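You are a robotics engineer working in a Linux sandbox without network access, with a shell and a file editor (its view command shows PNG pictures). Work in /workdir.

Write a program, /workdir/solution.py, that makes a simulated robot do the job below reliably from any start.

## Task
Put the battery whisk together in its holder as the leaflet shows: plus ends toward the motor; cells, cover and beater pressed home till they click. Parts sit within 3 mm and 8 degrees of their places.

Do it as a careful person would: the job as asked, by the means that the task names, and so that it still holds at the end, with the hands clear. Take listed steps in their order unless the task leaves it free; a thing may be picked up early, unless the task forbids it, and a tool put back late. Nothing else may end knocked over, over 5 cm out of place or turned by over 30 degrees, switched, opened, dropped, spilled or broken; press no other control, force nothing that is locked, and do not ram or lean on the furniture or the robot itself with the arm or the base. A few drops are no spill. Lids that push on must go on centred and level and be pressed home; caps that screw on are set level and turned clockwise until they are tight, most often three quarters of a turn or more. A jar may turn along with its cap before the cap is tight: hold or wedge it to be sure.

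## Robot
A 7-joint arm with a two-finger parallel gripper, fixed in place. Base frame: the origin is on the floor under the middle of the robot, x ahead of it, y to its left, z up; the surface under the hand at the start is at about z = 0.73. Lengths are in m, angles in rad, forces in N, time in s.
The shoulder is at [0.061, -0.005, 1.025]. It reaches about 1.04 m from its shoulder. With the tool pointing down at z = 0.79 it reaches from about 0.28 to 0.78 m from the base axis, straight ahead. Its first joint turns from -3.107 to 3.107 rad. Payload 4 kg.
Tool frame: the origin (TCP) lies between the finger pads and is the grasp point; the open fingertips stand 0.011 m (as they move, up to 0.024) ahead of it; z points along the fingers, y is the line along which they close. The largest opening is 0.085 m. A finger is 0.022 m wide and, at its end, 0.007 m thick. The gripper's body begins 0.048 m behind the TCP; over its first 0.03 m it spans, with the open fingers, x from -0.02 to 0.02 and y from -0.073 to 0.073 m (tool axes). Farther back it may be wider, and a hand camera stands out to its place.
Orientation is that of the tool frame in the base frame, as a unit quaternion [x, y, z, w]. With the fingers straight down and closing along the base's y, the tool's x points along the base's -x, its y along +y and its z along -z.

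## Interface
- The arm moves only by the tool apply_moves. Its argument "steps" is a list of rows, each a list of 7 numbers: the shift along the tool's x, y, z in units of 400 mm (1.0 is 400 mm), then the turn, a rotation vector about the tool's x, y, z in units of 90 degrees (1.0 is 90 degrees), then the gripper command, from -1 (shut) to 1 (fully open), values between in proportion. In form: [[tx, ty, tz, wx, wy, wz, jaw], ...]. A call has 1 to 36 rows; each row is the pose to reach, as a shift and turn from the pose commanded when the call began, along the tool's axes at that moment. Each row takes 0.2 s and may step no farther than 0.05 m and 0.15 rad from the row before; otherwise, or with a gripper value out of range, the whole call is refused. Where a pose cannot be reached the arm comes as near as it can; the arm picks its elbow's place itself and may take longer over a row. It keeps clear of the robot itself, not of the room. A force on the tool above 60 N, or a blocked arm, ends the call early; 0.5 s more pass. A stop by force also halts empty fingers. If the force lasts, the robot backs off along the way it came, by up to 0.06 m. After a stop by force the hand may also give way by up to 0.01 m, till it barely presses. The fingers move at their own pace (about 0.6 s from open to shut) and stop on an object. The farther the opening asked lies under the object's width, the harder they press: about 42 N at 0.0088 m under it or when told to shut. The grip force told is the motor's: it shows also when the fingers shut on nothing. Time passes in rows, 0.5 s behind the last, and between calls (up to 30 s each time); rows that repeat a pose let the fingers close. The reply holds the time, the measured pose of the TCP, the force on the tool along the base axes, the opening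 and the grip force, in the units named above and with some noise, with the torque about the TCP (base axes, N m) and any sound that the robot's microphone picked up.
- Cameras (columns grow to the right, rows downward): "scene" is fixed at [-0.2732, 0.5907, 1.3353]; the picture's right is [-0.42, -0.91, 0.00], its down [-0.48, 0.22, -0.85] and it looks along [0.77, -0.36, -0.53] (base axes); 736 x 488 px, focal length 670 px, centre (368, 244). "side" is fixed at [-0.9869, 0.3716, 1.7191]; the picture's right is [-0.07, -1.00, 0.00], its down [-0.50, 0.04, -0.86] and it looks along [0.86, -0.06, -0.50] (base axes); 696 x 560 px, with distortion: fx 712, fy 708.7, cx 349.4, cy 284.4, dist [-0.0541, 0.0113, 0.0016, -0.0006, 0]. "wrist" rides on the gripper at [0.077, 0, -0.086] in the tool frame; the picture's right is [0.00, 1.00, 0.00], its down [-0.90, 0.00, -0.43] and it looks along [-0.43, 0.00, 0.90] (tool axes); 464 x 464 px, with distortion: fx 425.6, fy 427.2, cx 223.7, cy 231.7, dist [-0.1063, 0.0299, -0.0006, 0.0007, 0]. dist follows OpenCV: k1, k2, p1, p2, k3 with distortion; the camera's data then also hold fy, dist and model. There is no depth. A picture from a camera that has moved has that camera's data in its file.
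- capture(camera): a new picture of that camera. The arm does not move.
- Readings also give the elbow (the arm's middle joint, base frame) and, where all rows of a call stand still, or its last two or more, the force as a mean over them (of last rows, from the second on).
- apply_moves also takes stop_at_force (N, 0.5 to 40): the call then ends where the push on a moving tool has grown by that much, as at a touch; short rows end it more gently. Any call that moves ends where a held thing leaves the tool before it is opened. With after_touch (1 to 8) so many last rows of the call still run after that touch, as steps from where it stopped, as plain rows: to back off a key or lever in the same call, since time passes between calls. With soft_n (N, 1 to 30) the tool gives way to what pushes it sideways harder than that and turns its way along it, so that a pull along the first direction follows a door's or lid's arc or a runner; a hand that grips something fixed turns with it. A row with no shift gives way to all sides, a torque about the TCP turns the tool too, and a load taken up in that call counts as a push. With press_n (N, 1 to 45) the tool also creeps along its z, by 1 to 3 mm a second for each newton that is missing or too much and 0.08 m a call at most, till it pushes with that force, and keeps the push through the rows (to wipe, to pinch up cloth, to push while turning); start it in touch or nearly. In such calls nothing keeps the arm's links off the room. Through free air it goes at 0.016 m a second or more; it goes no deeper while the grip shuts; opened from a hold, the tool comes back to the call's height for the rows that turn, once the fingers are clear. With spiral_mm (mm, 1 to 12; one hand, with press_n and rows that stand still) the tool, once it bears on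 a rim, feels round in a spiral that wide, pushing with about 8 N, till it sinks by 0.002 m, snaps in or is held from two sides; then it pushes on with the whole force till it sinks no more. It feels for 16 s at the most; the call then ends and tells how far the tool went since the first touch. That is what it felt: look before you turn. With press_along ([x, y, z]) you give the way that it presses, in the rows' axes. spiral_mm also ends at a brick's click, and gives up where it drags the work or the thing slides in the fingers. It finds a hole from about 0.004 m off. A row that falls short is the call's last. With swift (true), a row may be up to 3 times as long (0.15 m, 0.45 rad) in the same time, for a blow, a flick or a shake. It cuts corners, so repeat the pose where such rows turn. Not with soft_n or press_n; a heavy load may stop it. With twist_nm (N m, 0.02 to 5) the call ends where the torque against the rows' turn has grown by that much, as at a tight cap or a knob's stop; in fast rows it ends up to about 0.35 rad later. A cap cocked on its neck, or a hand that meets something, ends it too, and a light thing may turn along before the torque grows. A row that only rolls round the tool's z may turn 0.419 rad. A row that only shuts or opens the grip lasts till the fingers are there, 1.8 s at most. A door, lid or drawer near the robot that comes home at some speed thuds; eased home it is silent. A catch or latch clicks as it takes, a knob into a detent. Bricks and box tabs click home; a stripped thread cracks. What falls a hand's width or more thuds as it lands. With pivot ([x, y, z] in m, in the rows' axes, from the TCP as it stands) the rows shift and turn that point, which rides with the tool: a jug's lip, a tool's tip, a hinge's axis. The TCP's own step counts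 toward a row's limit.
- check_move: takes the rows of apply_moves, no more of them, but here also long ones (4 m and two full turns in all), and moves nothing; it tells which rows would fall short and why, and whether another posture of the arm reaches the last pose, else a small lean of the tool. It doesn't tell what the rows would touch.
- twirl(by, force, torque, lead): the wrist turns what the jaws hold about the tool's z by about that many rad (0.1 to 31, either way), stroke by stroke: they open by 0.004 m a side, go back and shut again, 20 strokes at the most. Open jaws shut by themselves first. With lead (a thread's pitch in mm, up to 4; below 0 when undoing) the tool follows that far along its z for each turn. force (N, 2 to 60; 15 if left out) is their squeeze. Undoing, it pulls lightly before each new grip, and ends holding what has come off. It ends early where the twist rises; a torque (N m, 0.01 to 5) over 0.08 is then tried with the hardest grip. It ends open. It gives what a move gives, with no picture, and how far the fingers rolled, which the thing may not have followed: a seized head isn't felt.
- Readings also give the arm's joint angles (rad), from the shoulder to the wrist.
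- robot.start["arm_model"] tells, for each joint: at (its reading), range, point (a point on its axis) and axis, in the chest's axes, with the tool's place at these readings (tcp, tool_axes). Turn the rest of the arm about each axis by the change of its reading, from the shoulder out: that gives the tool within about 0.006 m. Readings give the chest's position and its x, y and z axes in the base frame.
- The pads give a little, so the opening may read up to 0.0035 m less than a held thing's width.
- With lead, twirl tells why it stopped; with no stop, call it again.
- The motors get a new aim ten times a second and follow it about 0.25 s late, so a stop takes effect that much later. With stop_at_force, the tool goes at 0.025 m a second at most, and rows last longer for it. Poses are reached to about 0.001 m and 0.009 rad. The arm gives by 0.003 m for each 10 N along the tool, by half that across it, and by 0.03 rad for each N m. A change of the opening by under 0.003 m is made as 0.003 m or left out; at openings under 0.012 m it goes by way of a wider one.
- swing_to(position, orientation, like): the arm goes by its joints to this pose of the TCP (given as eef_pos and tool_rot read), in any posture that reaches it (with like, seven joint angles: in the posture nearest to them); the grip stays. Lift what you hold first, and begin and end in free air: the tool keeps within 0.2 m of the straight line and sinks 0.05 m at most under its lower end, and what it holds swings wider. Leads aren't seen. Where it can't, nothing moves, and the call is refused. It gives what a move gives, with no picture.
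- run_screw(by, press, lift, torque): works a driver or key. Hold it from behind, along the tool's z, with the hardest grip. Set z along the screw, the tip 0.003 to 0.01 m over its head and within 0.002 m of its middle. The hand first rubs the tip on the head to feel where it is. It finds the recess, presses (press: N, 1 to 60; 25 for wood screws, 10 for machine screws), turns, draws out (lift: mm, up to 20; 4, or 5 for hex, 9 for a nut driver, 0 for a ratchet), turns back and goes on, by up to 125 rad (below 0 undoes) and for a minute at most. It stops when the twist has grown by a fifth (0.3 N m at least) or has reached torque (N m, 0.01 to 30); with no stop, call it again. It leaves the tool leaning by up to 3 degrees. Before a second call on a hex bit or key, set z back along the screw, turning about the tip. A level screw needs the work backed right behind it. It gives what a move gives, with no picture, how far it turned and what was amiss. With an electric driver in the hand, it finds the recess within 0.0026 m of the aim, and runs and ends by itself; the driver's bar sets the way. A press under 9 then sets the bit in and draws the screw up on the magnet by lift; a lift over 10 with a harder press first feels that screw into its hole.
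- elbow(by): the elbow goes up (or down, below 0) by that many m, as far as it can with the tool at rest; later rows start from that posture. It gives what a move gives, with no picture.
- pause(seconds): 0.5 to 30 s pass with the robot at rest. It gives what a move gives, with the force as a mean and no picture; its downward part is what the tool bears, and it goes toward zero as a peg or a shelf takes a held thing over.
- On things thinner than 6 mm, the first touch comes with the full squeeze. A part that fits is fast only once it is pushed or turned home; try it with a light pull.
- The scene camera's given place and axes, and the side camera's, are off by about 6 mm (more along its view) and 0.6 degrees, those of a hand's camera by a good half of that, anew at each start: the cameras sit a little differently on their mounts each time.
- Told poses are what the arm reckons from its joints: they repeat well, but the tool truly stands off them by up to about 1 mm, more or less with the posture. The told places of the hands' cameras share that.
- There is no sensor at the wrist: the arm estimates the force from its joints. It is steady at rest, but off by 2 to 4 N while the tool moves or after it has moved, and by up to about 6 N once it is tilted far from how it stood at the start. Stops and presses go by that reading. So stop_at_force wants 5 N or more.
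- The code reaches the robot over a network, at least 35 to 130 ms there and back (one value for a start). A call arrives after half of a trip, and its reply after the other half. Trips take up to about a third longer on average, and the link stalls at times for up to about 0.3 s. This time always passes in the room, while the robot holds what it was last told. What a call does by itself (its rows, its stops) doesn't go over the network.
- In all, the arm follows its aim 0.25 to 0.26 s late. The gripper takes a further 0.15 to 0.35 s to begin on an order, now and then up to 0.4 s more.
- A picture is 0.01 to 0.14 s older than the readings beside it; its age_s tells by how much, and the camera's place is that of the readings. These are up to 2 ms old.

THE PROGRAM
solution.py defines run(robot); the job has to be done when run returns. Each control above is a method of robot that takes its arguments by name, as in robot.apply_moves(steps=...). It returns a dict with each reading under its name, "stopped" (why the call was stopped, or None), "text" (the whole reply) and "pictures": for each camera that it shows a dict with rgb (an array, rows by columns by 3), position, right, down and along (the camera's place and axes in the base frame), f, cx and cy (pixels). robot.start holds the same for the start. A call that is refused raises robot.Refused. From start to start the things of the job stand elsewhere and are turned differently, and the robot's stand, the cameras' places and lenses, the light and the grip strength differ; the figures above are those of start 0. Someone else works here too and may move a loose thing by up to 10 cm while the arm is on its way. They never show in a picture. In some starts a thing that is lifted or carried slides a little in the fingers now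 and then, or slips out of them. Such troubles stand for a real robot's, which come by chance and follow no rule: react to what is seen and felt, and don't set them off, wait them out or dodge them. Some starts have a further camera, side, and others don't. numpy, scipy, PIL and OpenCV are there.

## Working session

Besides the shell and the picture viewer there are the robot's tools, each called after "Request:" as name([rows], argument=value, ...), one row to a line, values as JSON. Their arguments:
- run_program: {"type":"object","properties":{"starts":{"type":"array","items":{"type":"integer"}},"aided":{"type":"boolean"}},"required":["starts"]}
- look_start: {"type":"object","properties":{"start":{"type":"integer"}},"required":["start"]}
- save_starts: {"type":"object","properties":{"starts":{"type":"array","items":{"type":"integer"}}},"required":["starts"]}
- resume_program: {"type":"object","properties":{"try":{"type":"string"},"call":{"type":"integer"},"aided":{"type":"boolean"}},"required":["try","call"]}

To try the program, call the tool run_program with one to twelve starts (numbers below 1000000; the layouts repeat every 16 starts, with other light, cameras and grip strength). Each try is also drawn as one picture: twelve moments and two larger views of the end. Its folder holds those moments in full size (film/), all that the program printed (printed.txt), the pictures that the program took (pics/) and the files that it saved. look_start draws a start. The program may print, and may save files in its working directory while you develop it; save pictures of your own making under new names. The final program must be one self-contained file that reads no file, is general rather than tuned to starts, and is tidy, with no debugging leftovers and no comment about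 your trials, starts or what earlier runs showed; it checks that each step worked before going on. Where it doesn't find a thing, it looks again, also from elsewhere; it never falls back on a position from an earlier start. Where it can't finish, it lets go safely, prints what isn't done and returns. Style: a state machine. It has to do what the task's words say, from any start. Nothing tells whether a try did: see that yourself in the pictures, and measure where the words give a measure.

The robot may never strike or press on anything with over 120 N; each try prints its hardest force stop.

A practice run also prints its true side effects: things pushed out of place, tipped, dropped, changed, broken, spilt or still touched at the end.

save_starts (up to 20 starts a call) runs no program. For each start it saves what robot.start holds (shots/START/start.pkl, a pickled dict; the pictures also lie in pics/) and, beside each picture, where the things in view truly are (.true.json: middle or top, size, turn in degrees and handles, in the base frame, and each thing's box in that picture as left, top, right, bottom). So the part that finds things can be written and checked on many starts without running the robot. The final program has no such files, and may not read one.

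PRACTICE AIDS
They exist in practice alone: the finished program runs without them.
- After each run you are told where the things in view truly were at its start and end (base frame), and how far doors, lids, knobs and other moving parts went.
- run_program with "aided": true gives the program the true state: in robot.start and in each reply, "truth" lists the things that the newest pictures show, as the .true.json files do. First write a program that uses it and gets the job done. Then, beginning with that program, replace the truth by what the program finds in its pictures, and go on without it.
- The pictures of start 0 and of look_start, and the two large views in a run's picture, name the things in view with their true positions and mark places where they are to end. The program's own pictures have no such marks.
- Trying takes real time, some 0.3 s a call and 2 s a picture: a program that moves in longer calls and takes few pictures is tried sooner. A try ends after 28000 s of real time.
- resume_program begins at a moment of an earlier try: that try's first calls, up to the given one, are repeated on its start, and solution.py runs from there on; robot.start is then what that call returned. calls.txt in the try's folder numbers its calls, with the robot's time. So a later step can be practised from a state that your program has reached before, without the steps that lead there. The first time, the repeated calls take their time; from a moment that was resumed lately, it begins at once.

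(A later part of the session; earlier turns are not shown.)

```bash
cd /workdir && cat src/b_models.py src/c1_view.py
```

```text
# ------------------------------------------------------- the hand and the kit
# Sizes are in mm. The holder's frame lies in the middle of the shell's floor,
# x toward the motor and z up. A seated part's frame is parallel to it.

FLOOR = 26 * MM
FULL_GAP = 85 * MM
PAD_HALF = 11 * MM
CAMERA_MOUNT = pose([0.077, 0, -0.086], turn(EY * -25.47 * DEG) @ turn(EZ * 90 * DEG))


def tip_length(gap):
    """How far the fingertips stand ahead of the TCP at this opening."""
    return (math.sqrt(57.49 ** 2 - (gap / MM / 2 - 5.7) ** 2) - 32.9) * MM


def pad_solids(gap, chamfer=(0, 0)):
    tip, half = tip_length(gap) / MM, gap / MM / 2
    rim = [(11, tip - 37.5), (11, tip - chamfer[1]), (11 - chamfer[0], tip)]
    return [Solid([(sx * x, sy * y, z) for x, z in rim for sx in (-1, 1) for y in (half, half + 6.6)], 'hand')
            for sy in (-1, 1)]


def linkage_solids(gap):
    tip, half = tip_length(gap) / MM, gap / MM / 2
    back = [(6, 8), (10, 8), (12.5, 12), (16, 30), (26, 55), (2, 55)]
    knuckle = [(half + 3, tip - 42), (half + 24, tip - 42), (half / 2 + 52, tip - 72), (half * 0.3 + 60, -85),
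               (half * 0.3, -85)]
    return [solid for s in (-1, 1) for solid in (
        Solid([(x, s * (half + y), tip - d) for x in (-9, 9) for y, d in back], 'hand'),
        Solid([(x, s * y, z) for x in (-20, 20) for y, z in knuckle], 'hand'))]


def wrist_solids():
    camera = np.array([(x, y, z) for x in (-15, 15) for y in (-15, 15) for z in (-28, 0)])
    return [lathe(2, [(-75, 30), (-85, 38), (-140, 45), (-360, 55)], 'hand', sides=10),
            Solid(carry(CAMERA_MOUNT, camera * MM) / MM, 'hand'),
            box((-58, -38), (-19, 19), (-135, -90), 'hand'),
            box((40, 85), (-50, 50), (-175, -140), 'hand')]


def holder_solids():
    solids = [box((-81.2, 81.2), (-10.9, 10.9), (-3, 0), 'red'),
              box((34.4, 35.2), (-4, 4), (0, 10.8), 'brass', False),
              box((-96, -81.7), (-29.8, 29.8), (-26, 4.5), 'grey'),
              box((81.7, 89.4), (-29.8, 29.8), (-26, 0.5), 'grey'),
              box((-118, 111), (-12, 12), (-26, -22), 'grey', False)]
    for xs, top in (((-81.2, -77.2), 6.5), ((35.2, 37.3), 6.5), ((50.15, 52.25), 6.5), ((78.2, 81.2), 5.5)):
        solids.append(box(xs, (-10.9, 10.9), (0, top), 'red'))
    for s in (-1, 1):
        solids += [box((-81.2, 81.2), (s * 10.9, s * 13.9), (-3, 6.5), 'red'),
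                   box((-73.55, -71.5), (s * 5, s * 10.9), (0, 6.5), 'red'),
                   box((-81.7, 81.7), (s * 14.3, s * 29.8), (-26, 1.7), 'grey')]
        solids += [box((x - 2.8, x + 2.8), (s * 7.45, s * 10.9), (0, 6.5), 'red') for x in (-57.8, -25.3, -6.9, 25.6)]
    for x in (-42.6, 8.3):
        marks = [((-10, 10), (3.35, 4.3)), ((-10, 10), (-4.3, -3.35)), ((10.15, 11.15), (-3, 3)),
                 ((-11.15, -10.15), (-3, 3)), ((-17.95, -13.25), (-0.85, 0.85)), ((13, 20.4), (0.2, 3)),
                 ((15.3, 18.1), (-2.1, 5.3))]
        solids += [box(np.add(xs, x), ys, (0, 0.1), 'white') for xs, ys in marks]
    return solids


def motor_solids():
    angles = np.radians([a + b for a in (0, 180) for b in np.linspace(-48.6, 48.6, 7)])
    section = [(10 * math.cos(a), 10 * math.sin(a)) for a in angles]
    return [Solid([(x, y, z) for x in (-12.5, -7.5) for y, z in section], 'white'),
            Solid([(x, y, z) for x in (-7.5, 12.5) for y, z in section], 'steel'),
            lathe(0, [(12.5, 1.2), (31.5, 1.2)], 'wire', sides=12)]


def cover_solids():
    return [box((-81, 81), (-14, 14), (5.5, 8), 'red'),
            box((-81, 81), (11, 14), (-8, 5.5), 'red'), box((-81, 81), (-14, -11), (-8, 5.5), 'red'),
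            box((-81, -78), (-11, 11), (-8, 5.5), 'red'), box((78, 81), (-11, 11), (-2, 5.5), 'red'),
            lathe(2, [(7.95, 4.75), (8.05, 4.75)], 'black', (43.7, 0, 0))]


def beater_solids():
    ring = [(12 * math.cos(a), 12 * math.sin(a)) for a in np.radians(np.arange(0, 361, 45))]
    coil = [Solid([(x, k * y, k * z) for x in (96.5, 100) for k in (0.62, 0.98) for y, z in pair], 'wire', False)
            for pair in zip(ring, ring[1:])]
    return [lathe(0, [(-12, 5.75), (12, 5.75), (17.5, 1.5)], 'black'),
            lathe(0, [(17.5, 0.9), (98, 0.9)], 'wire', sides=12)] + coil


def board_solids():
    posts = [(x - 3, x + 3, 10.5) for x in (-106, -74, -31, 0, 31, 74, 106)] + [(39, 51, 14), (-51, -39, 14)]
    return [box((-130, 130), (-30, 30), (0, 8), 'brown')] + [
        box((a, b), (s * 5, s * 12), (8, top), 'brown', False) for a, b, top in posts for s in (-1, 1)]


def rest_solids():
    return [box((-48.5, 48.5), (-15, 15), (0, 5), 'brown')] + [
        box((s * 31, s * 40), ys, (5, top), 'brown', False)
        for s in (-1, 1) for ys, top in (((-12.5, -6), 22), ((-6, 6), 16), ((6, 12.5), 22))]


@functools.lru_cache(64)
def finger_shape(gap):
    return Shape(pad_solids(gap, (3.6, 2.3)) + linkage_solids(gap), 5 * MM)


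@functools.lru_cache(8)
def pad_shape(gap):
    return Shape(pad_solids(gap, (3.6, 2.3)), 1.5 * MM)


HOLDER = Shape(holder_solids(), 2 * MM)
BOARD = Shape(board_solids(), 5 * MM)
REST = Shape(rest_solids(), 3 * MM)
LEAFLET = Shape([Solid([(x, y + d, z) for x in (-210, 210) for y, z in ((0, 0), (193, 265)) for d in (0, 3)], 'paper')],
                15 * MM)
CONTACT = Shape([box((-1.5, 1.5), (-9.5, 9.5), (-8, 8), 'brass'),
                 lathe(0, [(1.5, 3.8), (6.3, 2.6)], 'wire', (0, 0, -0.7))], 1.2 * MM)
SWITCH = Shape([box((-6, 6), (-10, 10), (-7, 7), 'black'), lathe(2, [(7, 4), (13.5, 4), (16.5, 3)], 'white')])
MOTOR = Shape(motor_solids())
CELL = Shape([lathe(0, [(-25, 7), (10.6, 7)], 'blue'), lathe(0, [(10.6, 7), (23, 7)], 'white'),
              lathe(0, [(23, 2.4), (25, 2.4)], 'wire', sides=12)])
COVER = Shape(cover_solids(), 3 * MM)
BEATER = Shape(beater_solids())


# ------------------------------------------------------------------- pictures

def camera_pose(picture):
    u, _, v = np.linalg.svd(np.column_stack([picture['right'], picture['down'], picture['along']]))
    return pose(picture['position'], u @ v)


def sample(image, pixels, smooth=cv2.INTER_LINEAR):
    """The image's values at the pixels; zero outside it."""
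    flat = np.nan_to_num(pixels).reshape(-1, 2).astype(np.float32)
    block = np.zeros((len(flat) // 1024 + 1, 1024, 2), np.float32)
    block.reshape(-1, 2)[:len(flat)] = flat
    values = cv2.remap(image, block, None, smooth).reshape(-1, *image.shape[2:])
    return values[:len(flat)].reshape(pixels.shape[:-1] + image.shape[2:])


def square(size):
    return np.ones((size, size), np.uint8)


class View:
    """A picture, freed of its lens's distortion, with its camera's pose."""

    def __init__(self, picture, mount, gap):
        self.focal = np.array([picture['f'], picture.get('fy', picture['f'])])
        self.centre = np.array([picture['cx'], picture['cy']])
        self.size = np.array(picture['rgb'].shape[1::-1])
        lens = np.array([[self.focal[0], 0, self.centre[0]], [0, self.focal[1], self.centre[1]], [0, 0, 1]])
        maps = cv2.initUndistortRectifyMap(lens, np.array(picture.get('dist', [0] * 5), float), None, lens,
                                           tuple(self.size), cv2.CV_32FC1)
        self.rgb = cv2.remap(picture['rgb'], *maps, cv2.INTER_CUBIC, borderMode=cv2.BORDER_REPLICATE)
        self.tool = camera_pose(picture) @ inverse(CAMERA_MOUNT)
        self.camera, self.gap = self.tool @ mount, gap
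        colours = log_colours(self.rgb)
        wood = table_colour(colours[::4, ::4], PALE_WOOD, (4, 3, 2, 1.5, 1, 1, 1))
        self.likeness = paint_likeness(colours - wood)

    @property
    def eye(self):
        return self.camera[:3, 3]

    def project(self, points):
        """Pixels and nearness (one over the depth)."""
        local = (points - self.eye) @ self.camera[:3, :3]
        near = 1 / np.maximum(local[..., 2], 1e-3)
        return local[..., :2] * near[..., None] * self.focal + self.centre, near

    def rays(self, pixels):
        """The steps, per unit of depth, along which the pixels look."""
        flat = (pixels - self.centre) / self.focal
        return np.concatenate([flat, np.ones_like(flat[..., :1])], -1) @ self.camera[:3, :3].T

    def shows(self, pixels, border=0):
        return ((pixels >= border) & (pixels <= self.size - 1 - border)).all(-1)

    def may_show(self, shape, places):
        pixels, near = self.project(places)
        return self.shows(pixels, -shape.extent * self.focal[0] * near[..., None]) & (near < 50)

    def render(self, items):
        """Nearness and paint of each pixel, for (shape, pose) pairs; bare wood elsewhere."""
        near = np.zeros(self.size[::-1], np.float32)
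        paint = np.zeros(self.size[::-1], np.uint8)
        for shape, at in items:
            local = inverse(self.camera) @ at
            for solid in shape.solids:
                corners = self.project(carry(at, solid.corners))[0]
                low = np.maximum(np.floor(corners.min(0)), 0).astype(int)
                high = np.minimum(np.ceil(corners.max(0)) + 1, self.size).astype(int)
                if (high <= low).any():
                    continue
                normals = solid.planes[:, :3] @ local[:3, :3].T
                outside = solid.planes[:, 3] - normals @ local[:3, 3]
                a, b, c = (-normals / (outside[:, None] + 1e-9)).T.astype(np.float32)[..., None, None]
                x, y = (np.float32((np.arange(low[k], high[k]) - self.centre[k]) / self.focal[k]) for k in (0, 1))
                planes = a * x + (b * y[:, None] + c)
                enter, leave = planes[outside > 0].min(0, initial=1e3), planes[outside <= 0].max(0, initial=0)
                window = np.s_[low[1]:high[1], low[0]:high[0]]
                hit = (enter > leave) & (enter > near[window])
                near[window][hit], paint[window][hit] = enter[hit], PAINTS.index(solid.paint)
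        return near, paint

    def fingers(self):
        return [(finger_shape(round(self.gap, 4)), self.tool)]

    def edges(self, shape, at, reach, blocked=None):
        """Finds the picture's edges near the shape's: their points, pixels, normals and weights."""
        index = shape.outline(carry(inverse(at), self.eye))
        points = carry(at, shape.points[index])
        pixels, near = self.project(points)
        keep = self.shows(pixels, reach + 4)
        if blocked is not None:
            keep &= sample(blocked, pixels, cv2.INTER_NEAREST) < near * 1.01
        index, points, pixels = index[keep], points[keep], pixels[keep]
        along = (self.project(points + shape.tangents[index] @ at[:3, :3].T * MM)[0] - pixels)
        length = np.linalg.norm(along, axis=1) * shape.lengths[index] / MM
        along = unit(along)
        normals = along[:, ::-1] * [-1, 1]
        steps = np.arange(-reach - 3, reach + 3.01, 0.5)
        lines = pixels[:, None] + steps[:, None] * normals[:, None]
        image = cv2.transform(np.float32(self.rgb), OPPONENTS.T)
        profile = sum(sample(image, lines + k * along[:, None], cv2.INTER_CUBIC) for k in (-1.5, 0, 1.5)) / 3
        slope = 2 * np.linalg.norm(gaussian_filter1d(profile, 1.4, axis=1, order=1), axis=-1)
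        before, middle, after = slope[:, :-2], slope[:, 1:-1], slope[:, 2:]
        peaks = (middle > before) & (middle >= after) & (np.abs(steps[1:-1]) <= reach)
        merit = peaks * np.sqrt(middle) * np.exp(-(steps[1:-1] / reach) ** 2)
        pick = np.arange(len(index)), merit.argmax(1)
        a, b, c = before[pick], middle[pick], after[pick]
        offsets = steps[1:-1][pick[1]] + np.clip(0.25 * (a - c) / np.minimum(a - 2 * b + c, -1e-6), -0.5, 0.5)
        strength = (merit[pick] > 0) * np.clip((b - 1.5) / 6, 0, 1)
        return Edges(shape.points[index], pixels + offsets[:, None] * normals, normals, strength,
                     np.minimum(length / 4, 1))


Edges = namedtuple('Edges', 'points pixels normals strength share')


def misfit(view, edges, at):
    """How far the shape's edges lie from the picture's, in pixels."""
    return ((view.project(carry(at, edges.points))[0] - edges.pixels) * edges.normals).sum(1)


def solve(misses, weights, spread, start, soft):
    """The step that makes misses(step) small, outliers aside; start + step is held near zero by spread."""
    step = np.zeros(len(spread))
    base = misses(step)
    slopes = np.column_stack([(misses(nudge) - base) / 1e-5 for nudge in np.eye(len(spread)) * 1e-5])
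    for _ in range(8):
        weighted = slopes.T * weights / (1 + ((base + slopes @ step) / soft) ** 2)
        step = -np.linalg.solve(weighted @ slopes + np.diag(spread ** -2.0), weighted @ base + start / spread ** 2)
    return step


def fit_edges(shape, at, sights, spread, reaches=(4, 3, 2, 1.5), axes=np.eye(3)):
    """Refines a pose on (view, blocked) pairs. spread is its leeway along and about the given axes."""
    frame, moved = np.kron(np.eye(2), axes), np.zeros(6)
    for reach in reaches:
        found = [(view, view.edges(shape, at, reach, blocked)) for view, blocked in sights]
        step = solve(lambda s: np.concatenate([misfit(v, e, nudged(at, frame @ s)) for v, e in found]),
                     np.concatenate([e.strength * e.share for _, e in found]), np.array(spread), moved, reach / 4)
        at, moved = nudged(at, frame @ step), moved + step
    return at


def edge_agreement(shape, at, sights):
    """The share of the shape's edges that show where they should in the (view, blocked) pairs."""
    found = [(view, view.edges(shape, at, 1.5, blocked)) for view, blocked in sights]
    hits = sum((e.share * e.strength) @ np.exp(-(misfit(view, e, at) / 0.8) ** 2) for view, e in found)
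    return hits / (sum(e.share.sum() for _, e in found) + 3)


def blocker(view, items):
    """For each pixel, the nearness of the things that might hide an edge there."""
    return cv2.dilate(view.render(items)[0], square(5))
```

```bash
cd /workdir && cat src/c2_find.py src/c3_calib.py src/d_arm.py
```

```text
# ------------------------------------------------------------- finding things

RANDOM = np.random.default_rng(1)
STRAY = -20
SQUASH = np.int8(100 * np.tanh(np.arange(256).astype(np.int8) / 30))


def disc(size):
    return cv2.getStructuringElement(cv2.MORPH_ELLIPSE, (int(size) | 1,) * 2)


def bare_wood(view, table):
    """Points round the well-lit bare table in the view."""
    wood = cv2.morphologyEx(np.uint8(view.likeness[0] > 42), cv2.MORPH_OPEN, disc(17))
    contours = cv2.findContours(wood, cv2.RETR_EXTERNAL, cv2.CHAIN_APPROX_SIMPLE)[0]
    rays = view.rays(np.vstack([np.zeros((0, 2))] + [c[:, 0] for c in contours if cv2.contourArea(c) > 2500]))
    rays = rays[rays[:, 2] < -0.3]
    return view.eye + rays * (table - view.eye[2]) / rays[:, 2:]


class Sight:
    """A view set against the known things: where does a paint fit better than what should be there?"""

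    def __init__(self, view, items, table, outline):
        self.view, self.table = view, table
        self.near, paint = view.render(items + view.fingers())
        base = np.max([np.where(cv2.dilate(np.uint8(paint == k), square(4)), view.likeness[k], np.int8(-30))
                       for k in np.unique(paint)], axis=0)
        self.void = cv2.dilate(np.uint8(np.isin(paint, (PAINTS.index('paper'), PAINTS.index('hand')))), square(7)) > 0
        if outline is not None:
            rays = view.rays(np.dstack(np.meshgrid(*map(np.arange, view.size)))[::4, ::4])
            ground = view.eye[:2] + rays[..., :2] * (table - view.eye[2]) / np.minimum(rays[..., 2:], -1e-3)
            beyond = np.uint8((ground @ outline[:, :2].T + outline[:, 2]).max(-1) > -2 * MM)
            self.void |= (cv2.resize(beyond, tuple(view.size)) > 0) & (self.near == 0)
        self.strange = cv2.morphologyEx(np.uint8((base < STRAY) & ~self.void), cv2.MORPH_OPEN, square(3)) > 0
        self.gain = SQUASH[(view.likeness - np.maximum(base, view.likeness.max(0) - 40)).view(np.uint8)] * ~self.void
        self.spent = np.zeros_like(self.void)

    @property
    def blocked(self):
        return cv2.dilate(self.near, square(5))

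    def pass_over(self, point):
        """Takes no more leads from the strange patch at the point."""
        pixel, near = self.view.project(point)
        spot = np.zeros(self.void.shape, np.uint8)
        if self.view.shows(pixel, -30):
            cv2.circle(spot, pixel.astype(int).tolist(), int(12 * MM * self.view.focal[0] * near), 1, -1)
            labels = cv2.connectedComponents(cv2.dilate(np.uint8(self.strange), square(3)))[1]
            patch = np.isin(labels, labels[(spot > 0) & self.strange])
            self.spent |= cv2.dilate(spot | patch, square(7)) > 0

    def rate(self, shape, rotations, places, count):
        """How well the shape's colours agree, in many poses at once; about one where all of them do."""
        view, score = self.view, np.zeros(len(places))
        index = np.nonzero(view.may_show(shape, places))[0]
        points, normals, paints = (np.ascontiguousarray(a[:count].T) for a in shape.skin)
        rotations = np.float32(view.camera[:3, :3].T @ rotations[index])
        local = rotations @ np.float32(points) + np.float32((places[index] - view.eye) @ view.camera[:3, :3])[..., None]
        near = 1 / np.maximum(local[:, 2], 0.01)
        x, y = (np.int32(local[:, k] * near * float(view.focal[k]) + float(view.centre[k] + 0.5)) for k in (0, 1))
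        width, height = view.size.tolist()
        cell = (y * width + x).clip(0, width * height - 1)
        facing = np.maximum(-(rotations @ np.float32(normals) * local).sum(1) * near, 0)
        facing *= (x >= 0) & (x < width) & (y >= 0) & (y < height) & (near * 1.01 > self.near.take(cell))
        score[index] = (facing * self.gain.take(cell + np.int32(paints) * width * height)).mean(1) / 25
        return score

    def leads(self, paint, around):
        """Pixels that may show the paint, within around = (point, radius), and how strongly."""
        strength = cv2.GaussianBlur(self.gain[PAINTS.index(paint)] * np.float32(0.01), (0, 0), 1.5)
        y, x = np.nonzero((strength > 0.15) & ~self.spent)
        pixels = np.column_stack([x, y])
        off = np.linalg.norm(np.cross(unit(self.view.rays(pixels)), around[0] - self.view.eye), axis=1)
        return pixels, np.float64(strength[y, x]) ** 2 * (off < around[1])

    def guesses(self, shape, paint, stances, pixels):
        """Random resting poses of the shape that put the paint at the pixels."""
        count = len(pixels)
        stance = RANDOM.integers(len(stances), size=count) * (RANDOM.random(count) > 0.3)
        rotations = Rotation.from_rotvec(np.outer(RANDOM.random(count) * 2 * math.pi, EZ)).as_matrix() @ stances[stance]
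        points = shape.skin[0][shape.skin[2] == PAINTS.index(paint)]
        arms = (rotations @ points[RANDOM.integers(len(points), size=count), :, None])[..., 0]
        eye, rays, near = self.view.eye, self.view.rays(pixels), self.near[pixels[:, 1], pixels[:, 0]]
        ground = np.where((near > 0) & (RANDOM.random(count) < 0.6) & (len(stances) > 1),
                          eye[2] + rays[:, 2] / (near + 1e-9), self.table)
        height = ground - (stances[:, 2] @ shape.corners.T).min(1)[stance] + arms[:, 2]
        return rotations, eye + rays * ((height - eye[2]) / rays[:, 2])[:, None] - arms

    def tally(self, shape, at):
        """Summed gain and count of the pixels that the shape covers; likewise strangeness in a band round it."""
        if not self.view.may_show(shape, at[:3, 3]):
            return np.zeros(4)
        near, paint = self.view.render([(shape, at)])
        y, x = np.nonzero((near * 1.01 > self.near) & (near > 0) & ~self.void)
        outside = cv2.distanceTransform(np.uint8(near == 0), cv2.DIST_L2, 3)
        band = (outside > 2) & (outside < 2 + 4 * MM * self.view.focal[0] * near.max()) & ~self.void
        return np.array([self.gain[paint[y, x], y, x].sum() / 100, len(y), self.strange[band].sum(), band.sum()])


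def agreement(shape, at, sights):
    """Near one where the shape's colours show in its place and end at its outline."""
    gain, covered, strange, band = sum(sight.tally(shape, at) for sight in sights)
    return gain / (covered + 40) - strange / (band + 40)


def distinct(shape, rotations, places, scores, count):
    """Indices of the best poses that differ from each other."""
    left, keep = np.argsort(-scores), []
    while len(left) and len(keep) < count:
        keep.append(left[0])
        close = np.linalg.norm(places[left] - places[keep[-1]], axis=1) < 6 * MM + shape.radius / 4
        alike = (rotations[left] * rotations[keep[-1]]).sum((1, 2)) > 1 + 2 * math.cos(35 * DEG)
        left = left[~(close & alike)]
    return np.array(keep)


def evolve(shape, sights, rotations, places, leeway, stages, axes=np.eye(3)):
    """Improves poses by random trials. leeway scales the steps along and about the given axes."""
    def rate(rotations, places, count):
        return sum(sight.rate(shape, rotations, places, count) for sight in sights)

    scores = rate(rotations, places, 100)
    for families, brood, step, count in stages:
        keep = distinct(shape, rotations, places, scores, families)
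        steps = RANDOM.normal(size=(len(keep), brood, 6)) * RANDOM.uniform(0.3, 1.2, (len(keep), brood, 1))
        steps = (steps * leeway * step * MM * (np.arange(brood) > 0)[:, None]) @ np.kron(np.eye(2), axes).T
        turns = Rotation.from_rotvec(steps[..., 3:].reshape(-1, 3) * 1.3 / shape.radius).as_matrix()
        rotations = turns @ np.repeat(rotations[keep], brood, axis=0)
        places = (places[keep, None] + steps[..., :3]).reshape(-1, 3)
        scores = rate(rotations, places, count)
        best = scores.reshape(-1, brood).argmax(1) + brood * np.arange(len(keep))
        rotations, places, scores = rotations[best], places[best], scores[best]
    return [(scores[k], pose(places[k], rotations[k])) for k in distinct(shape, rotations, places, scores, 12)]


def polish(shape, sights, at, leeway, step, axes=np.eye(3)):
    """The pose nearby in which the shape's colours agree best, tried in steps of so many mm and less."""
    stages = [(1, 150, step * k, 600) for k in (1, 0.7, 0.5, 0.3, 0.2, 0.1)]
    return evolve(shape, sights, at[None, :3, :3], at[None, :3, 3], leeway, stages, axes)[0][1]


def hunt(shape, paint, stances, sights, around, leeway):
    """Likely poses of the shape in the sights, with their scores, the best first."""
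    leads = [sight.leads(paint, around) for sight in sights]
    total = sum(strength.sum() for _, strength in leads)
    if total < 1:
        return []
    guesses = [sight.guesses(shape, paint, stances, RANDOM.choice(
        pixels, math.ceil(4000 * strength.sum() / total), p=strength / strength.sum()))
        for sight, (pixels, strength) in zip(sights, leads) if strength.sum() > 0]
    wide = max(3, shape.radius / MM / 7)
    stages = [(60, 30, wide, 150), (40, 30, wide / 1.5, 200), (24, 40, wide / 2, 300), (16, 40, wide / 3, 400),
              (12, 40, 1, 500), (12, 40, 0.6, 700)]
    return evolve(shape, sights, *map(np.concatenate, zip(*guesses)), leeway, stages)


# ---------------------------------------------------------------- calibration

def rough_mount(views):
    """The camera's place on the hand, from where the finger pads show in the mean of the pictures."""
    view = views[0]
    pads = pad_shape(view.gap)
    index = pads.outline(CAMERA_MOUNT[:3, 3])
    mean = cv2.GaussianBlur(np.mean([np.log(v.rgb.mean(2) + 20) for v in views], 0), (0, 0), 1.5)
    slope = np.dstack(np.gradient(mean)[::-1]).astype(np.float32)
    points, tangents = carry(inverse(CAMERA_MOUNT), pads.points[index]), pads.tangents[index] @ CAMERA_MOUNT[:3, :3]
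    along = unit(tangents[:, :2] * points[:, 2:] - points[:, :2] * tangents[:, 2:])
    steps = np.arange(-12, 12.1, 0.6) * MM
    shifts = np.stack(np.meshgrid(steps, steps, steps[::3]), -1).reshape(-1, 3)
    seen = points - shifts[:, None]
    across = (sample(slope, seen[..., :2] / seen[..., 2:] * view.focal + view.centre) * along[:, ::-1] * [-1, 1]).sum(2)
    return CAMERA_MOUNT @ pose(shifts[np.sqrt(np.abs(across)).sum(1).argmax()])


def calibrate(views, holder, mount):
    """Fits the holder's pose and the camera's mount together; also tells how well the edges then agree."""
    def use(at):
        for view in views:
            view.camera = view.tool @ at

    def misses(step):
        use(nudged(mount, step[6:]))
        return np.concatenate([m for v, (shell, pads) in zip(views, found)
                               for m in (misfit(v, shell, nudged(holder, step[:6])), misfit(v, pads, v.tool))])

    spread, moved = np.array([10 * MM] * 3 + [0.02, 0.02, 0.1] + [10 * MM] * 3 + [0.01] * 3), np.zeros(12)
    for reach in (6, 5, 4, 3, 2, 1.5, 1.5):
        use(mount)
        found = [(v.edges(HOLDER, holder, reach, blocker(v, v.fingers())), v.edges(pad_shape(v.gap), v.tool, reach))
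                 for v in views]
        weights = np.concatenate([k * e.strength * e.share for pair in found for k, e in zip((1, 2), pair)])
        step = solve(misses, weights, spread, moved, reach / 4)
        agreement = weights @ (np.abs(misses(step)) < 0.7) / sum(e.share.sum() for pair in found for e in pair)
        holder, mount, moved = nudged(holder, step[:6]), nudged(mount, step[6:]), moved + step
    use(mount)
    return holder, mount, agreement


# ------------------------------------------------------------------- the arm

class Mishap(Exception):
    """A move ended early where it should not have, or the held part left the fingers."""


class Arm:
    """Moves the tool by absolute poses and keeps the last readings."""

    def __init__(self, robot):
        self.robot = robot
        model = robot.start['arm_model']
        points = np.array(model['point'])
        self.shoulder = np.array(robot.start['chest position']) + points[1] @ np.array(robot.start['chest axes'])
        self.upper, self.fore, self.hand = (np.linalg.norm(a - b) for a, b in (
            (points[3], points[1]), (points[5], points[3]), (np.array(model['tcp']), points[5])))
        self.reply = robot.start
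        self.offset = np.zeros(3)
        self.aim = self.tool
        self.opening = FULL_GAP
        self.sounds = []

    @property
    def tool(self):
        return pose(self.reply['eef_pos'] + self.offset, Rotation.from_quat(self.reply['tool_rot']).as_matrix())

    @property
    def gap(self):
        return self.reply['finger_gap']

    @property
    def force(self):
        return np.array(self.reply['ft_force'])

    def look(self):
        """A picture from the wrist. Its camera's place also ties the readings to the pictures' frame."""
        picture = self.robot.capture(camera='wrist')['pictures']['wrist']
        change = (camera_pose(picture) @ inverse(CAMERA_MOUNT))[:3, 3] - self.tool[:3, 3]
        self.offset, self.aim = self.offset + change, shifted(self.aim, change)
        return picture

    def wrist(self, tool):
        return tool[:3, 3] - self.hand * tool[:3, 2] - self.shoulder

    def strain(self, tool):
        """Zero where the arm stands at ease, one at the end of its reach or of its wrist's bend."""
        wrist = self.wrist(tool)
        far, longest = np.linalg.norm(wrist), self.upper + self.fore
        if not 0.24 < far < longest:
            return 9.0
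        dip = math.acos((self.fore ** 2 + far ** 2 - self.upper ** 2) / (2 * self.fore * far))
        forearm = turn(np.cross(EZ, bearing(heading(wrist))) * dip) @ wrist / far
        bend = math.acos(forearm @ tool[:3, 2])
        return max(0.0, (far - longest + 0.06) / 0.05, (0.33 - math.hypot(*wrist[:2])) / 0.1, (bend - 1.6) / 0.3,
                   0.6 - bend * 2)

    def roll(self, tool):
        """The last joint's angle, roughly, with the elbow upright."""
        return wrap(yaw_and_lean(tool[:3, :3])[0] - heading(self.wrist(tool)))

    def roll_now(self):
        joints, roll = self.reply['joint angles'], self.roll(self.aim)
        rough = joints[6] + joints[4] * math.cos(joints[5])
        return rough + wrap(roll - rough)

    def route(self, start, goal, pace):
        """Poses on the straight way, turning the way round that the last joint allows."""
        (yaw0, lean0), (yaw1, lean1) = yaw_and_lean(start[:3, :3]), yaw_and_lean(goal[:3, :3])
        swing, now = wrap(yaw1 - yaw0), self.roll_now()
        sweep = wrap(heading(self.wrist(goal)) - heading(self.wrist(start)))
        end = now + wrap(self.roll(start) - now) + swing - sweep
        if abs(end) > math.pi + (0.2 if abs(swing) < 0.3 else 0):
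            swing -= math.copysign(2 * math.pi, end)
        shift = goal[:3, 3] - start[:3, 3]
        count = max(1, math.ceil(np.linalg.norm(shift) / pace),
                    math.ceil((abs(swing) + np.linalg.norm(lean1 - lean0)) / 0.14))
        return [pose(start[:3, 3] + shift * k, pointing_down(yaw0 + swing * k, lean0 + (lean1 - lean0) * k))
                for k in np.arange(1, count + 1) / count]

    def follow(self, poses, **options):
        """Runs through the poses; tells whether the last one was reached."""
        for first in range(0, len(poses), 36):
            part, back = poses[first:first + 36], inverse(self.aim)
            rows = [[*((back @ p)[:3, 3] / 0.4), *(turn_vector((back @ p)[:3, :3]) / (math.pi / 2)),
                     2 * self.opening / FULL_GAP - 1] for p in part]
            self.reply = self.robot.apply_moves(steps=np.round(rows, 7).tolist(), **options)
            self.sounds += [self.reply['heard']] if 'heard' in self.reply else []
            if self.reply['stopped'] or 'out of reach' in self.reply['text']:
                self.aim = self.tool
                if 'left the tool' in self.reply['text']:
                    raise Mishap
                return False
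            self.aim = part[-1]
        return True

    def go(self, goal, pace=45 * MM, **options):
        if np.abs(apart(goal, self.aim)).max() < 1e-4:
            return True
        return self.follow(self.route(self.aim, goal, pace), **options)

    def rise(self, height):
        return self.go(shifted(self.aim, height * EZ), pace=20 * MM)

    def set_gap(self, opening):
        opening = float(np.clip(opening, 0, FULL_GAP))
        if opening != self.opening:
            self.opening = opening
            self.follow([self.aim] * 3)

    def raise_elbow(self):
        """Brings the elbow back over the arm if it has swung out to the side."""
        aside = np.cross(EZ, bearing(heading(self.wrist(self.aim)))) @ (self.reply['elbow'] - self.shoulder)
        if abs(aside) > 0.15:
            self.reply = self.robot.elbow(by=0.3)
            self.aim = self.tool

    def straighten(self, height):
        """If the arm stands twisted, swings it into its plain posture, with the hand at the given height."""
        joints = self.reply['joint angles']
        if joints[1] > 0 and abs(joints[2]) < 1.2:
            return
        self.rise(max(0.0, height - self.aim[2, 3]))
        out = heading(self.aim[:3, 3] - self.shoulder)
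        roll = float(np.clip(self.roll(self.aim), -1.5, 1.5))
        place = self.shoulder * [1, 1, 0] + 0.48 * bearing(out) + EZ * height
        try:
            self.reply = self.robot.swing_to(position=place.tolist(), like=[out, 0.4, 0, 1.3, 0, 1.4, roll],
                                             orientation=Rotation.from_matrix(pointing_down(out + roll)).as_quat().tolist())
        except self.robot.Refused:
            self.reply = self.robot.elbow(by=0.3)
        self.aim = self.tool
```

```bash
cd /workdir && cat src/e_scene.py src/f_grips.py
```

```text
# ------------------------------------------------------------------ the scene

UPRIGHT = np.eye(3)[None]
QUARTER_TURNS = Rotation.create_group('O').as_matrix()
SLIDING = (1, 1, 0, 0, 0, 1)
TUMBLING = (1, 1, 0.5, 0.4, 0.4, 1)


@functools.lru_cache(32)
def hand_cloud(gap):
    """Points on the edges of the fingers, close together, and of the rest of the hand, farther apart."""
    linkage = linkage_solids(gap)
    return (Shape(pad_solids(gap) + linkage[::2], 2.5 * MM).points,
            Shape(linkage[1::2] + wrist_solids(), 14 * MM).points)


class Relief:
    """The height of the known things over a grid of 1 mm."""

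    SIZE, UNIT = 1400, 0.05 * MM

    def __init__(self, centre, table, items):
        self.corner, self.table = centre[:2] - self.SIZE / 2 * MM, table
        self.top = np.zeros((self.SIZE,) * 2, np.int16)
        self.swollen = {}
        for shape, at in items:
            for solid in shape.solids:
                cells = self.cells(carry(at, solid.corners))
                window = tuple(slice(max(c.min() - 1, 0), c.max() + 2) for c in cells)
                x, y = (np.arange(self.SIZE)[w] * MM + c for w, c in zip(window, self.corner))
                normals = solid.planes[:, :3] @ at[:3, :3].T
                a, b, c, d = np.column_stack([normals, solid.planes[:, 3] - normals @ at[:3, 3]]).T[..., None, None]
                flank = 0.4 * MM * np.hypot(a, b)
                heights = -(a * x[:, None] + b * y + d - flank) / np.where(np.abs(c) < 1e-6, 1e-6, c)
                upward = c[:, 0, 0] > -1e-6
                high, low = heights[upward].min(0), heights[~upward].max(0)
                self.top[window] = np.maximum(self.top[window], np.where(high > low, high - table, 0) / self.UNIT)

    def cells(self, points):
        return tuple(np.rint((points[..., k] - self.corner[k]) / MM).astype(int).clip(0, self.SIZE - 1) for k in (0, 1))

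    def room(self, points, margin):
        """How far the points could sink, keeping a margin of so many mm to the sides."""
        if margin not in self.swollen:
            self.swollen[margin] = cv2.dilate(self.top, disc(2 * margin))
        return float((points[:, 2] - self.table - self.swollen[margin][self.cells(points)] * self.UNIT).min())

    def hand_room(self, tool, gap, margin):
        fingers, body = hand_cloud(round(gap, 3))
        return min(self.room(carry(tool, fingers), margin), self.room(carry(tool, body), margin + 7) - 5 * MM)


class Thing:
    """Something on the table, with the paint that gives it away and its pose as last seen."""

    def __init__(self, name, shape, paint):
        self.name, self.shape, self.paint = name, shape, paint
        self.at = None
        self.ruled_out = []

    @property
    def middle(self):
        return carry(self.at, (self.shape.corners.min(0) + self.shape.corners.max(0)) / 2)


class Scene:
    """What is known of the table and the things on it."""

    def __init__(self, parts):
        self.holder = Thing('holder', HOLDER, 'red')
        self.props = [Thing('leaflet', LEAFLET, 'paper'), Thing('cell board', BOARD, 'brown'),
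                      Thing('notched rest', REST, 'brown')]
        self.parts = parts
        self.table = 0.73
        self.outline = None
        self.wood = np.zeros((0, 3))
        self.clutter = np.zeros((0, 3))

    def items(self, but=()):
        return [(t.shape, t.at) for t in [self.holder] + self.props + self.parts if t.at is not None and t not in but]

    def sights(self, views, but=()):
        return [Sight(view, self.items(but), self.table, self.outline) for view in views]

    def relief(self, but=(), clutter=0.0):
        """Heights of all but the named things; what was seen but isn't known counts as so high."""
        relief = Relief(np.zeros(3) if self.holder.at is None else self.holder.at[:3, 3], self.table, self.items(but))
        marks = np.zeros_like(relief.top)
        marks[relief.cells(self.clutter)] = clutter / relief.UNIT
        np.maximum(relief.top, cv2.dilate(marks, square(5)), out=relief.top)
        return relief

    def trace_table(self, views):
        wood = np.vstack([self.wood] + [bare_wood(view, self.table) for view in views])
        if len(wood) > 3:
            hull = ConvexHull(wood[:, :2])
            self.wood, self.outline = wood[hull.vertices], hull.equations

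    def on_table(self, points, margin):
        return (points[..., :2] @ self.outline[:, :2].T + self.outline[:, 2]).max(-1) < -margin

    def clash(self, thing, at):
        """The share of the thing that would be deep inside the table or another thing."""
        points = carry(at, thing.shape.skin[0][:300])
        depths = [points[:, 2] - self.table] + [shape.depth(carry(inverse(there), points))
                                                for shape, there in self.items([thing])]
        return (np.min(depths, axis=0) < -3 * MM).mean()

    def candidates(self, thing, sights, around):
        loose = thing in self.parts
        return [at for _, at in hunt(thing.shape, thing.paint, thing.shape.stances if loose else UPRIGHT, sights,
                                     around, TUMBLING if loose else SLIDING)]

    def find(self, thing, views, around):
        """The thing's rough pose in the views, within around = (point, radius), or None."""
        sights, best, least = self.sights(views, [thing]), None, 0.25
        spent = list(thing.ruled_out)
        for _ in range(8):
            for sight in sights:
                for point in spent:
                    sight.pass_over(point)
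            found = self.candidates(thing, sights, around)[:4]
            for at in found:
                fit = agreement(thing.shape, at, sights) - 3 * self.clash(thing, at)
                if fit > least:
                    best, least = at, fit
            if least > 0.5 or not found:
                break
            spent = [found[0][:3, 3]]
        return best

    def inspect(self, part, views, around):
        """The part's exact pose in close views, or None unless every one of them shows it there."""
        shape, sights = part.shape, self.sights(views, [part])
        found = self.candidates(part, sights, around)
        if not found:
            return None
        rotations = np.concatenate([[at[:3, :3] for at in found], found[0][:3, :3] @ QUARTER_TURNS])
        places = np.array([at[:3, 3] for at in found] + [found[0][:3, 3]] * len(QUARTER_TURNS))
        found = evolve(shape, sights, rotations, places, TUMBLING, [(36, 40, 1.5, 300), (16, 40, 0.7, 600)])
        pairs = [(sight.view, sight.blocked) for sight in sights]
        fits = []
        for at in [at for score, at in found if score > 0.7 * found[0][0]]:
            at = fit_edges(shape, at, pairs, [2 * MM] * 3 + [2 * MM / shape.radius] * 3)
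            for at, bonus in [(at, 0)] + [(rested, 0.04) for rested in self.rested(part, at, pairs)]:
                merit = agreement(shape, at, sights) + 2 * edge_agreement(shape, at, pairs) - 3 * self.clash(part, at)
                fits.append((merit + bonus, at))
        self.fits = sorted(fits, key=lambda fit: -fit[0])
        merit, at = max(fits, key=lambda fit: fit[0], default=(0, None))
        if merit > 0.8 and all(agreement(shape, at, [sight]) > 0.15 or sight.tally(shape, at)[1] < 100 for sight in sights):
            return at
        return None

    def rested(self, part, at, pairs):
        """The pose fitted anew as lying flat, if it nearly does."""
        up = at[2, :3]
        ups = [unit(up * [0, 1, 1])] if part.round else part.shape.stances[:, 2]
        up = max(ups, key=lambda candidate: candidate @ up)
        swing = between(at[:3, :3] @ up, EZ)
        if np.linalg.norm(swing) > 3 * MM / part.shape.radius:
            return []
        at = nudged(at, np.r_[0, 0, 0, swing])
        return [fit_edges(part.shape, at, pairs, [1 * MM] * 3 + [1e-5, 1e-5, 1 * MM / part.shape.radius], (2, 1.5))]

    def take_stock(self, views):
        """Finds all that is not yet in the shell, the big things first, and notes what is left over."""
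        self.trace_table(views)
        things = self.props + sorted((p for p in self.parts if not p.seated), key=lambda p: -p.shape.radius)
        for thing in things:
            thing.at = None
        for thing in things:
            thing.at = self.find(thing, views, (self.holder.at[:3, 3], 0.7))
        self.clutter = self.leftovers(views)

    def leftovers(self, views):
        """Spots on the table that most views show as covered by something unknown."""
        steps = np.arange(-0.7, 0.7, 4 * MM)
        spots = np.stack(np.meshgrid(steps, steps, [0]), -1).reshape(-1, 3) + [*self.holder.at[:2, 3], self.table]
        spots = spots[self.on_table(spots, 8 * MM)]
        votes = np.zeros(len(spots))
        for sight in self.sights(views):
            verdict = np.float32(np.where(sight.strange, 1, -1.5 * (~sight.void & (sight.near == 0))))
            votes += sample(verdict, sight.view.project(spots)[0], cv2.INTER_NEAREST)
        return spots[votes > 0]


# ------------------------------------------------------------ choosing a grip

class Pinch:
    """A way to take a part between the pads. Sizes are in mm, in the part's frame.

    The pads close along axis on a face between the corners low and high, and the fingertips go at most
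    depth beyond centre. The face counts where it lies margin inside the pad; enough of it makes a firm hold.
    """

    def __init__(self, axis, width, low, high, depth, margin, enough, seats=True, centre=(0, 0, 0)):
        self.axis, self.width, self.depth, self.margin = np.eye(3)[axis], width * MM, depth * MM, margin * MM
        self.enough, self.seats, self.centre = enough, seats, np.array(centre) * MM
        steps = [np.linspace(a, b, round(b - a) + 1) for a, b in zip(low, high)]
        self.face = np.stack(np.meshgrid(*steps), -1).reshape(-1, 3) * MM

    def grips(self):
        """The deepest poses of the tool, in the part's frame."""
        for pitch in np.arange(0, 360, 7.5) * DEG:
            ahead = turn(self.axis * pitch) @ (EX if self.axis[2] else -EZ)
            side = np.cross(self.axis, ahead)
            across = (self.face - self.centre) @ side
            step = max(2.5 * MM, np.ptp(across) / 16)
            for slide in step * np.arange(round((across.min() - 5 * MM) / step), round((across.max() + 5 * MM) / step) + 1):
                place = self.centre + side * slide + ahead * (self.depth - tip_length(self.width))
                for sign in (1, -1):
                    yield pose(place, np.column_stack([side * sign, self.axis * sign, ahead]))

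    def bite(self, grip):
        """One for a firm hold, zero for none."""
        x, _, z = carry(inverse(grip), self.face).T
        aside, behind = PAD_HALF - self.margin - np.abs(x), tip_length(self.width) - self.margin - z
        inside = (aside > 0) & (behind > 0) & (0.55 * aside + 0.85 * behind > 1.2 * MM)
        return min(1.0, inside.sum() / self.enough)


class Part(Thing):
    """A part of the whisk: its seat in the holder's frame, the poses that look the same, and how to take it."""

    def __init__(self, name, shape, paint, seat, twins, pinches, drop=0, push=None):
        super().__init__(name, shape, paint)
        self.seat, self.twins, self.pinches = pose(np.array(seat) * MM), twins, pinches
        self.drop, self.push = drop * MM, push
        self.round = len(twins) > 2
        self.seated = False
        self.tries = 0

    def grips(self):
        return [(pinch, grip, bite) for pinch in self.pinches for grip in pinch.grips()
                if (bite := pinch.bite(grip)) > 0.1]

    def nearest_twin(self, at, like):
        """The look-alike of the pose that is turned least from the given rotation."""
        if self.round:
            local = at[:3, :3].T @ like
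            return at @ spin(EX * math.atan2(local[2, 1] - local[1, 2], local[1, 1] + local[2, 2]))
        return max((at @ twin for twin in self.twins), key=lambda t: (t[:3, :3] * like).sum())

    def tilt(self, up):
        """How far the part is from lying as it will in the shell, if this is its upward direction."""
        if self.round:
            return abs(math.asin(np.clip(up[0], -1, 1)))
        return math.acos(np.clip(max(twin[:3, 2] @ up for twin in self.twins), -1, 1))


def whisk_parts():
    """The parts in the leaflet's order."""
    same = [np.eye(4)]
    rolls = [spin(EX * a * DEG) for a in np.arange(-180, 180, 10)]
    contact = [Pinch(0, 3, (0, -9.5, -8), (0, 9.5, 8), -4.5, 1, 55, centre=(0, 0, -0.7)),
               Pinch(1, 19, (-1.5, 0, -8), (1.5, 0, 8), 6, 0.8, 20, False),
               Pinch(2, 16, (-1.5, -9.5, 0), (1.5, 9.5, 0), 6, 0.8, 20, False)]
    switch = [Pinch(0, 12, (0, -10, -7), (0, 10, 7), 3, 1, 100), Pinch(1, 20, (-6, 0, -7), (6, 0, 7), 3, 1, 100)]
    motor = [Pinch(1, 20, (-12.5, 0, 0), (12.5, 0, 0), 3.5, 2, 17),
             Pinch(2, 15, (-12.5, -6, 0), (12.5, 6, 0), 3, 1, 100, False),
             Pinch(0, 25, (0, -6, -7), (0, 6, 7), -2.2, 1, 45, False)]
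    cell = [Pinch(1, 14, (-25, 0, 0), (23, 0, 0), 3.5, 2, 17), Pinch(0, 50, (0, -2, -2), (0, 2, 2), 4, 1, 20, False)]
    cover = [Pinch(1, 28, (-81, 0, -8), (81, 0, 8), 5, 1, 200), Pinch(2, 16, (-81, -14, 0), (81, 14, 0), 10, 1, 300, False)]
    beater = [Pinch(1, 11.5, (-12, 0, 0), (12, 0, 0), 4, 2, 14)]
    return [Part('spring contact', CONTACT, 'brass', (-75.4, 0, 8), same, contact),
            Part('switch block', SWITCH, 'black', (43.7, 0, 7), same + [spin(EZ * math.pi)], switch),
            Part('motor', MOTOR, 'steel', (65.2, 0, 7.5), same + [spin(EX * math.pi)], motor, 3),
            Part('front cell', CELL, 'blue', (8.8, 0, 7.1), rolls, cell, 3.5, -EZ),
            Part('rear cell', CELL, 'blue', (-42.5, 0, 7.1), rolls, cell, 3.5, -EZ),
            Part('cover', COVER, 'red', (0, 0, 14.5), same, cover, 1, -EZ),
            Part('beater', BEATER, 'black', (94.7, 0, 7.5), rolls, beater, 0, -EX)]


Plan = namedtuple('Plan', 'cost pinch tool opening held up')
STEEPEST = 56 * DEG


def lean_of(tool):
    return math.acos(np.clip(-tool[2, 2], -1, 1))


def effort(arm, tool):
    """What it costs to have the tool stand so."""
    strain = arm.strain(tool)
    return (math.inf if strain > 1 else 4 * max(0.0, strain - 0.4) ** 2) + 1.5 * max(0.0, abs(arm.roll(tool)) - 2.3)


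def parked_way(part, ahead):
    """The part's upward direction for setting it down, if the fingers point along ahead; and its cost."""
    ups = [-unit(ahead * [0, 1, 1])] if part.round else part.shape.stances[:, 2]
    ways = []
    for up in ups:
        swing = between(up, -ahead)
        lean = np.linalg.norm(swing)
        excess = max(0.0, lean - STEEPEST)
        if excess < (36 * DEG if part.shape is COVER else 1e-9):
            ways.append((10 + 4 * part.tilt(up) + lean ** 2 + 3 * excess, turn(unit(swing) * excess) @ up))
    return min(ways, key=lambda way: way[0], default=(math.inf, None))


def foot_room(part, grip, gap, up):
    """How far the fingers stay above a table on which the part is set down with this side up."""
    return (carry(grip, hand_cloud(round(gap, 3))[0]) @ up).min() - (part.shape.corners @ up).min()


def plan_grip(arm, part, seat, relief, cautious):
    """The best grip that brings the part to its seat or, failing that, to a better rest on the table.

    cautious is the relief with unknown things counted in; the plan's up is None if it goes to the seat.
    """
    ways = functools.cache(lambda ahead: parked_way(part, np.array(ahead)))
    options = []
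    for twin in part.twins:
        at = part.at @ twin
        for pinch, grip, bite in part.grips:
            down = -at[2, :3] @ grip[:3, 2]
            if down < math.cos(STEEPEST) or abs(at[2, :3] @ grip[:3, 1]) > 0.6:
                continue
            cost = math.acos(min(down, 1)) ** 2 + 2 * (at[2, :3] @ grip[:3, 1]) ** 2 + abs(grip[:3, 3] @ grip[:3, 0]) / 0.05
            if seat is not None and pinch.seats and grip[2, 2] < -math.cos(31 * DEG):
                options.append((cost + 6 * lean_of(grip) ** 2, bite, at, pinch, grip, None))
            extra, up = ways(tuple(grip[:3, 2].round(6)))
            options.append((cost + extra, bite, at, pinch, grip, up))
    best = None
    for cost, bite, at, pinch, grip, up in sorted(options, key=lambda o: o[0] + 5 * (1 - o[1]) ** 2):
        if cost + 5 * (1 - bite) ** 2 >= (best.cost if best else math.inf):
            break
        cost += effort(arm, at @ grip) + (effort(arm, seat @ grip) if up is None else 0)
        for spare, margin, extra in ((8, 3, 0), (4.5, 2, 0.6), (2.2, 1, 1.8)):
            if cost + extra >= (best.cost if best else math.inf):
                break
            opening, drawn = pinch.width + 2 * spare * MM, grip
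            for _ in range(4):
                rooms = [relief.hand_room(at @ drawn, gap, margin) - 0.8 * MM for gap in (opening, pinch.width)]
                rooms.append(foot_room(part, drawn, pinch.width, up) - 0.8 * MM if up is not None else
                             relief.hand_room(seat @ drawn, pinch.width + 6 * MM, 1) - 0.7 * MM + part.drop)
                if min(rooms) > -0.1 * MM:
                    bite = pinch.bite(drawn)
                    total = cost + extra + 5 * (1 - bite) ** 2 + 3 * (cautious.hand_room(at @ drawn, opening, 1) < 0)
                    if bite > 0.1 and (not best or total < best.cost):
                        best = Plan(total, pinch, at @ drawn, opening, inverse(drawn), up)
                    break
                drawn = drawn @ pose(EZ * min(rooms) / math.cos(lean_of(at @ drawn)))
    return best
```

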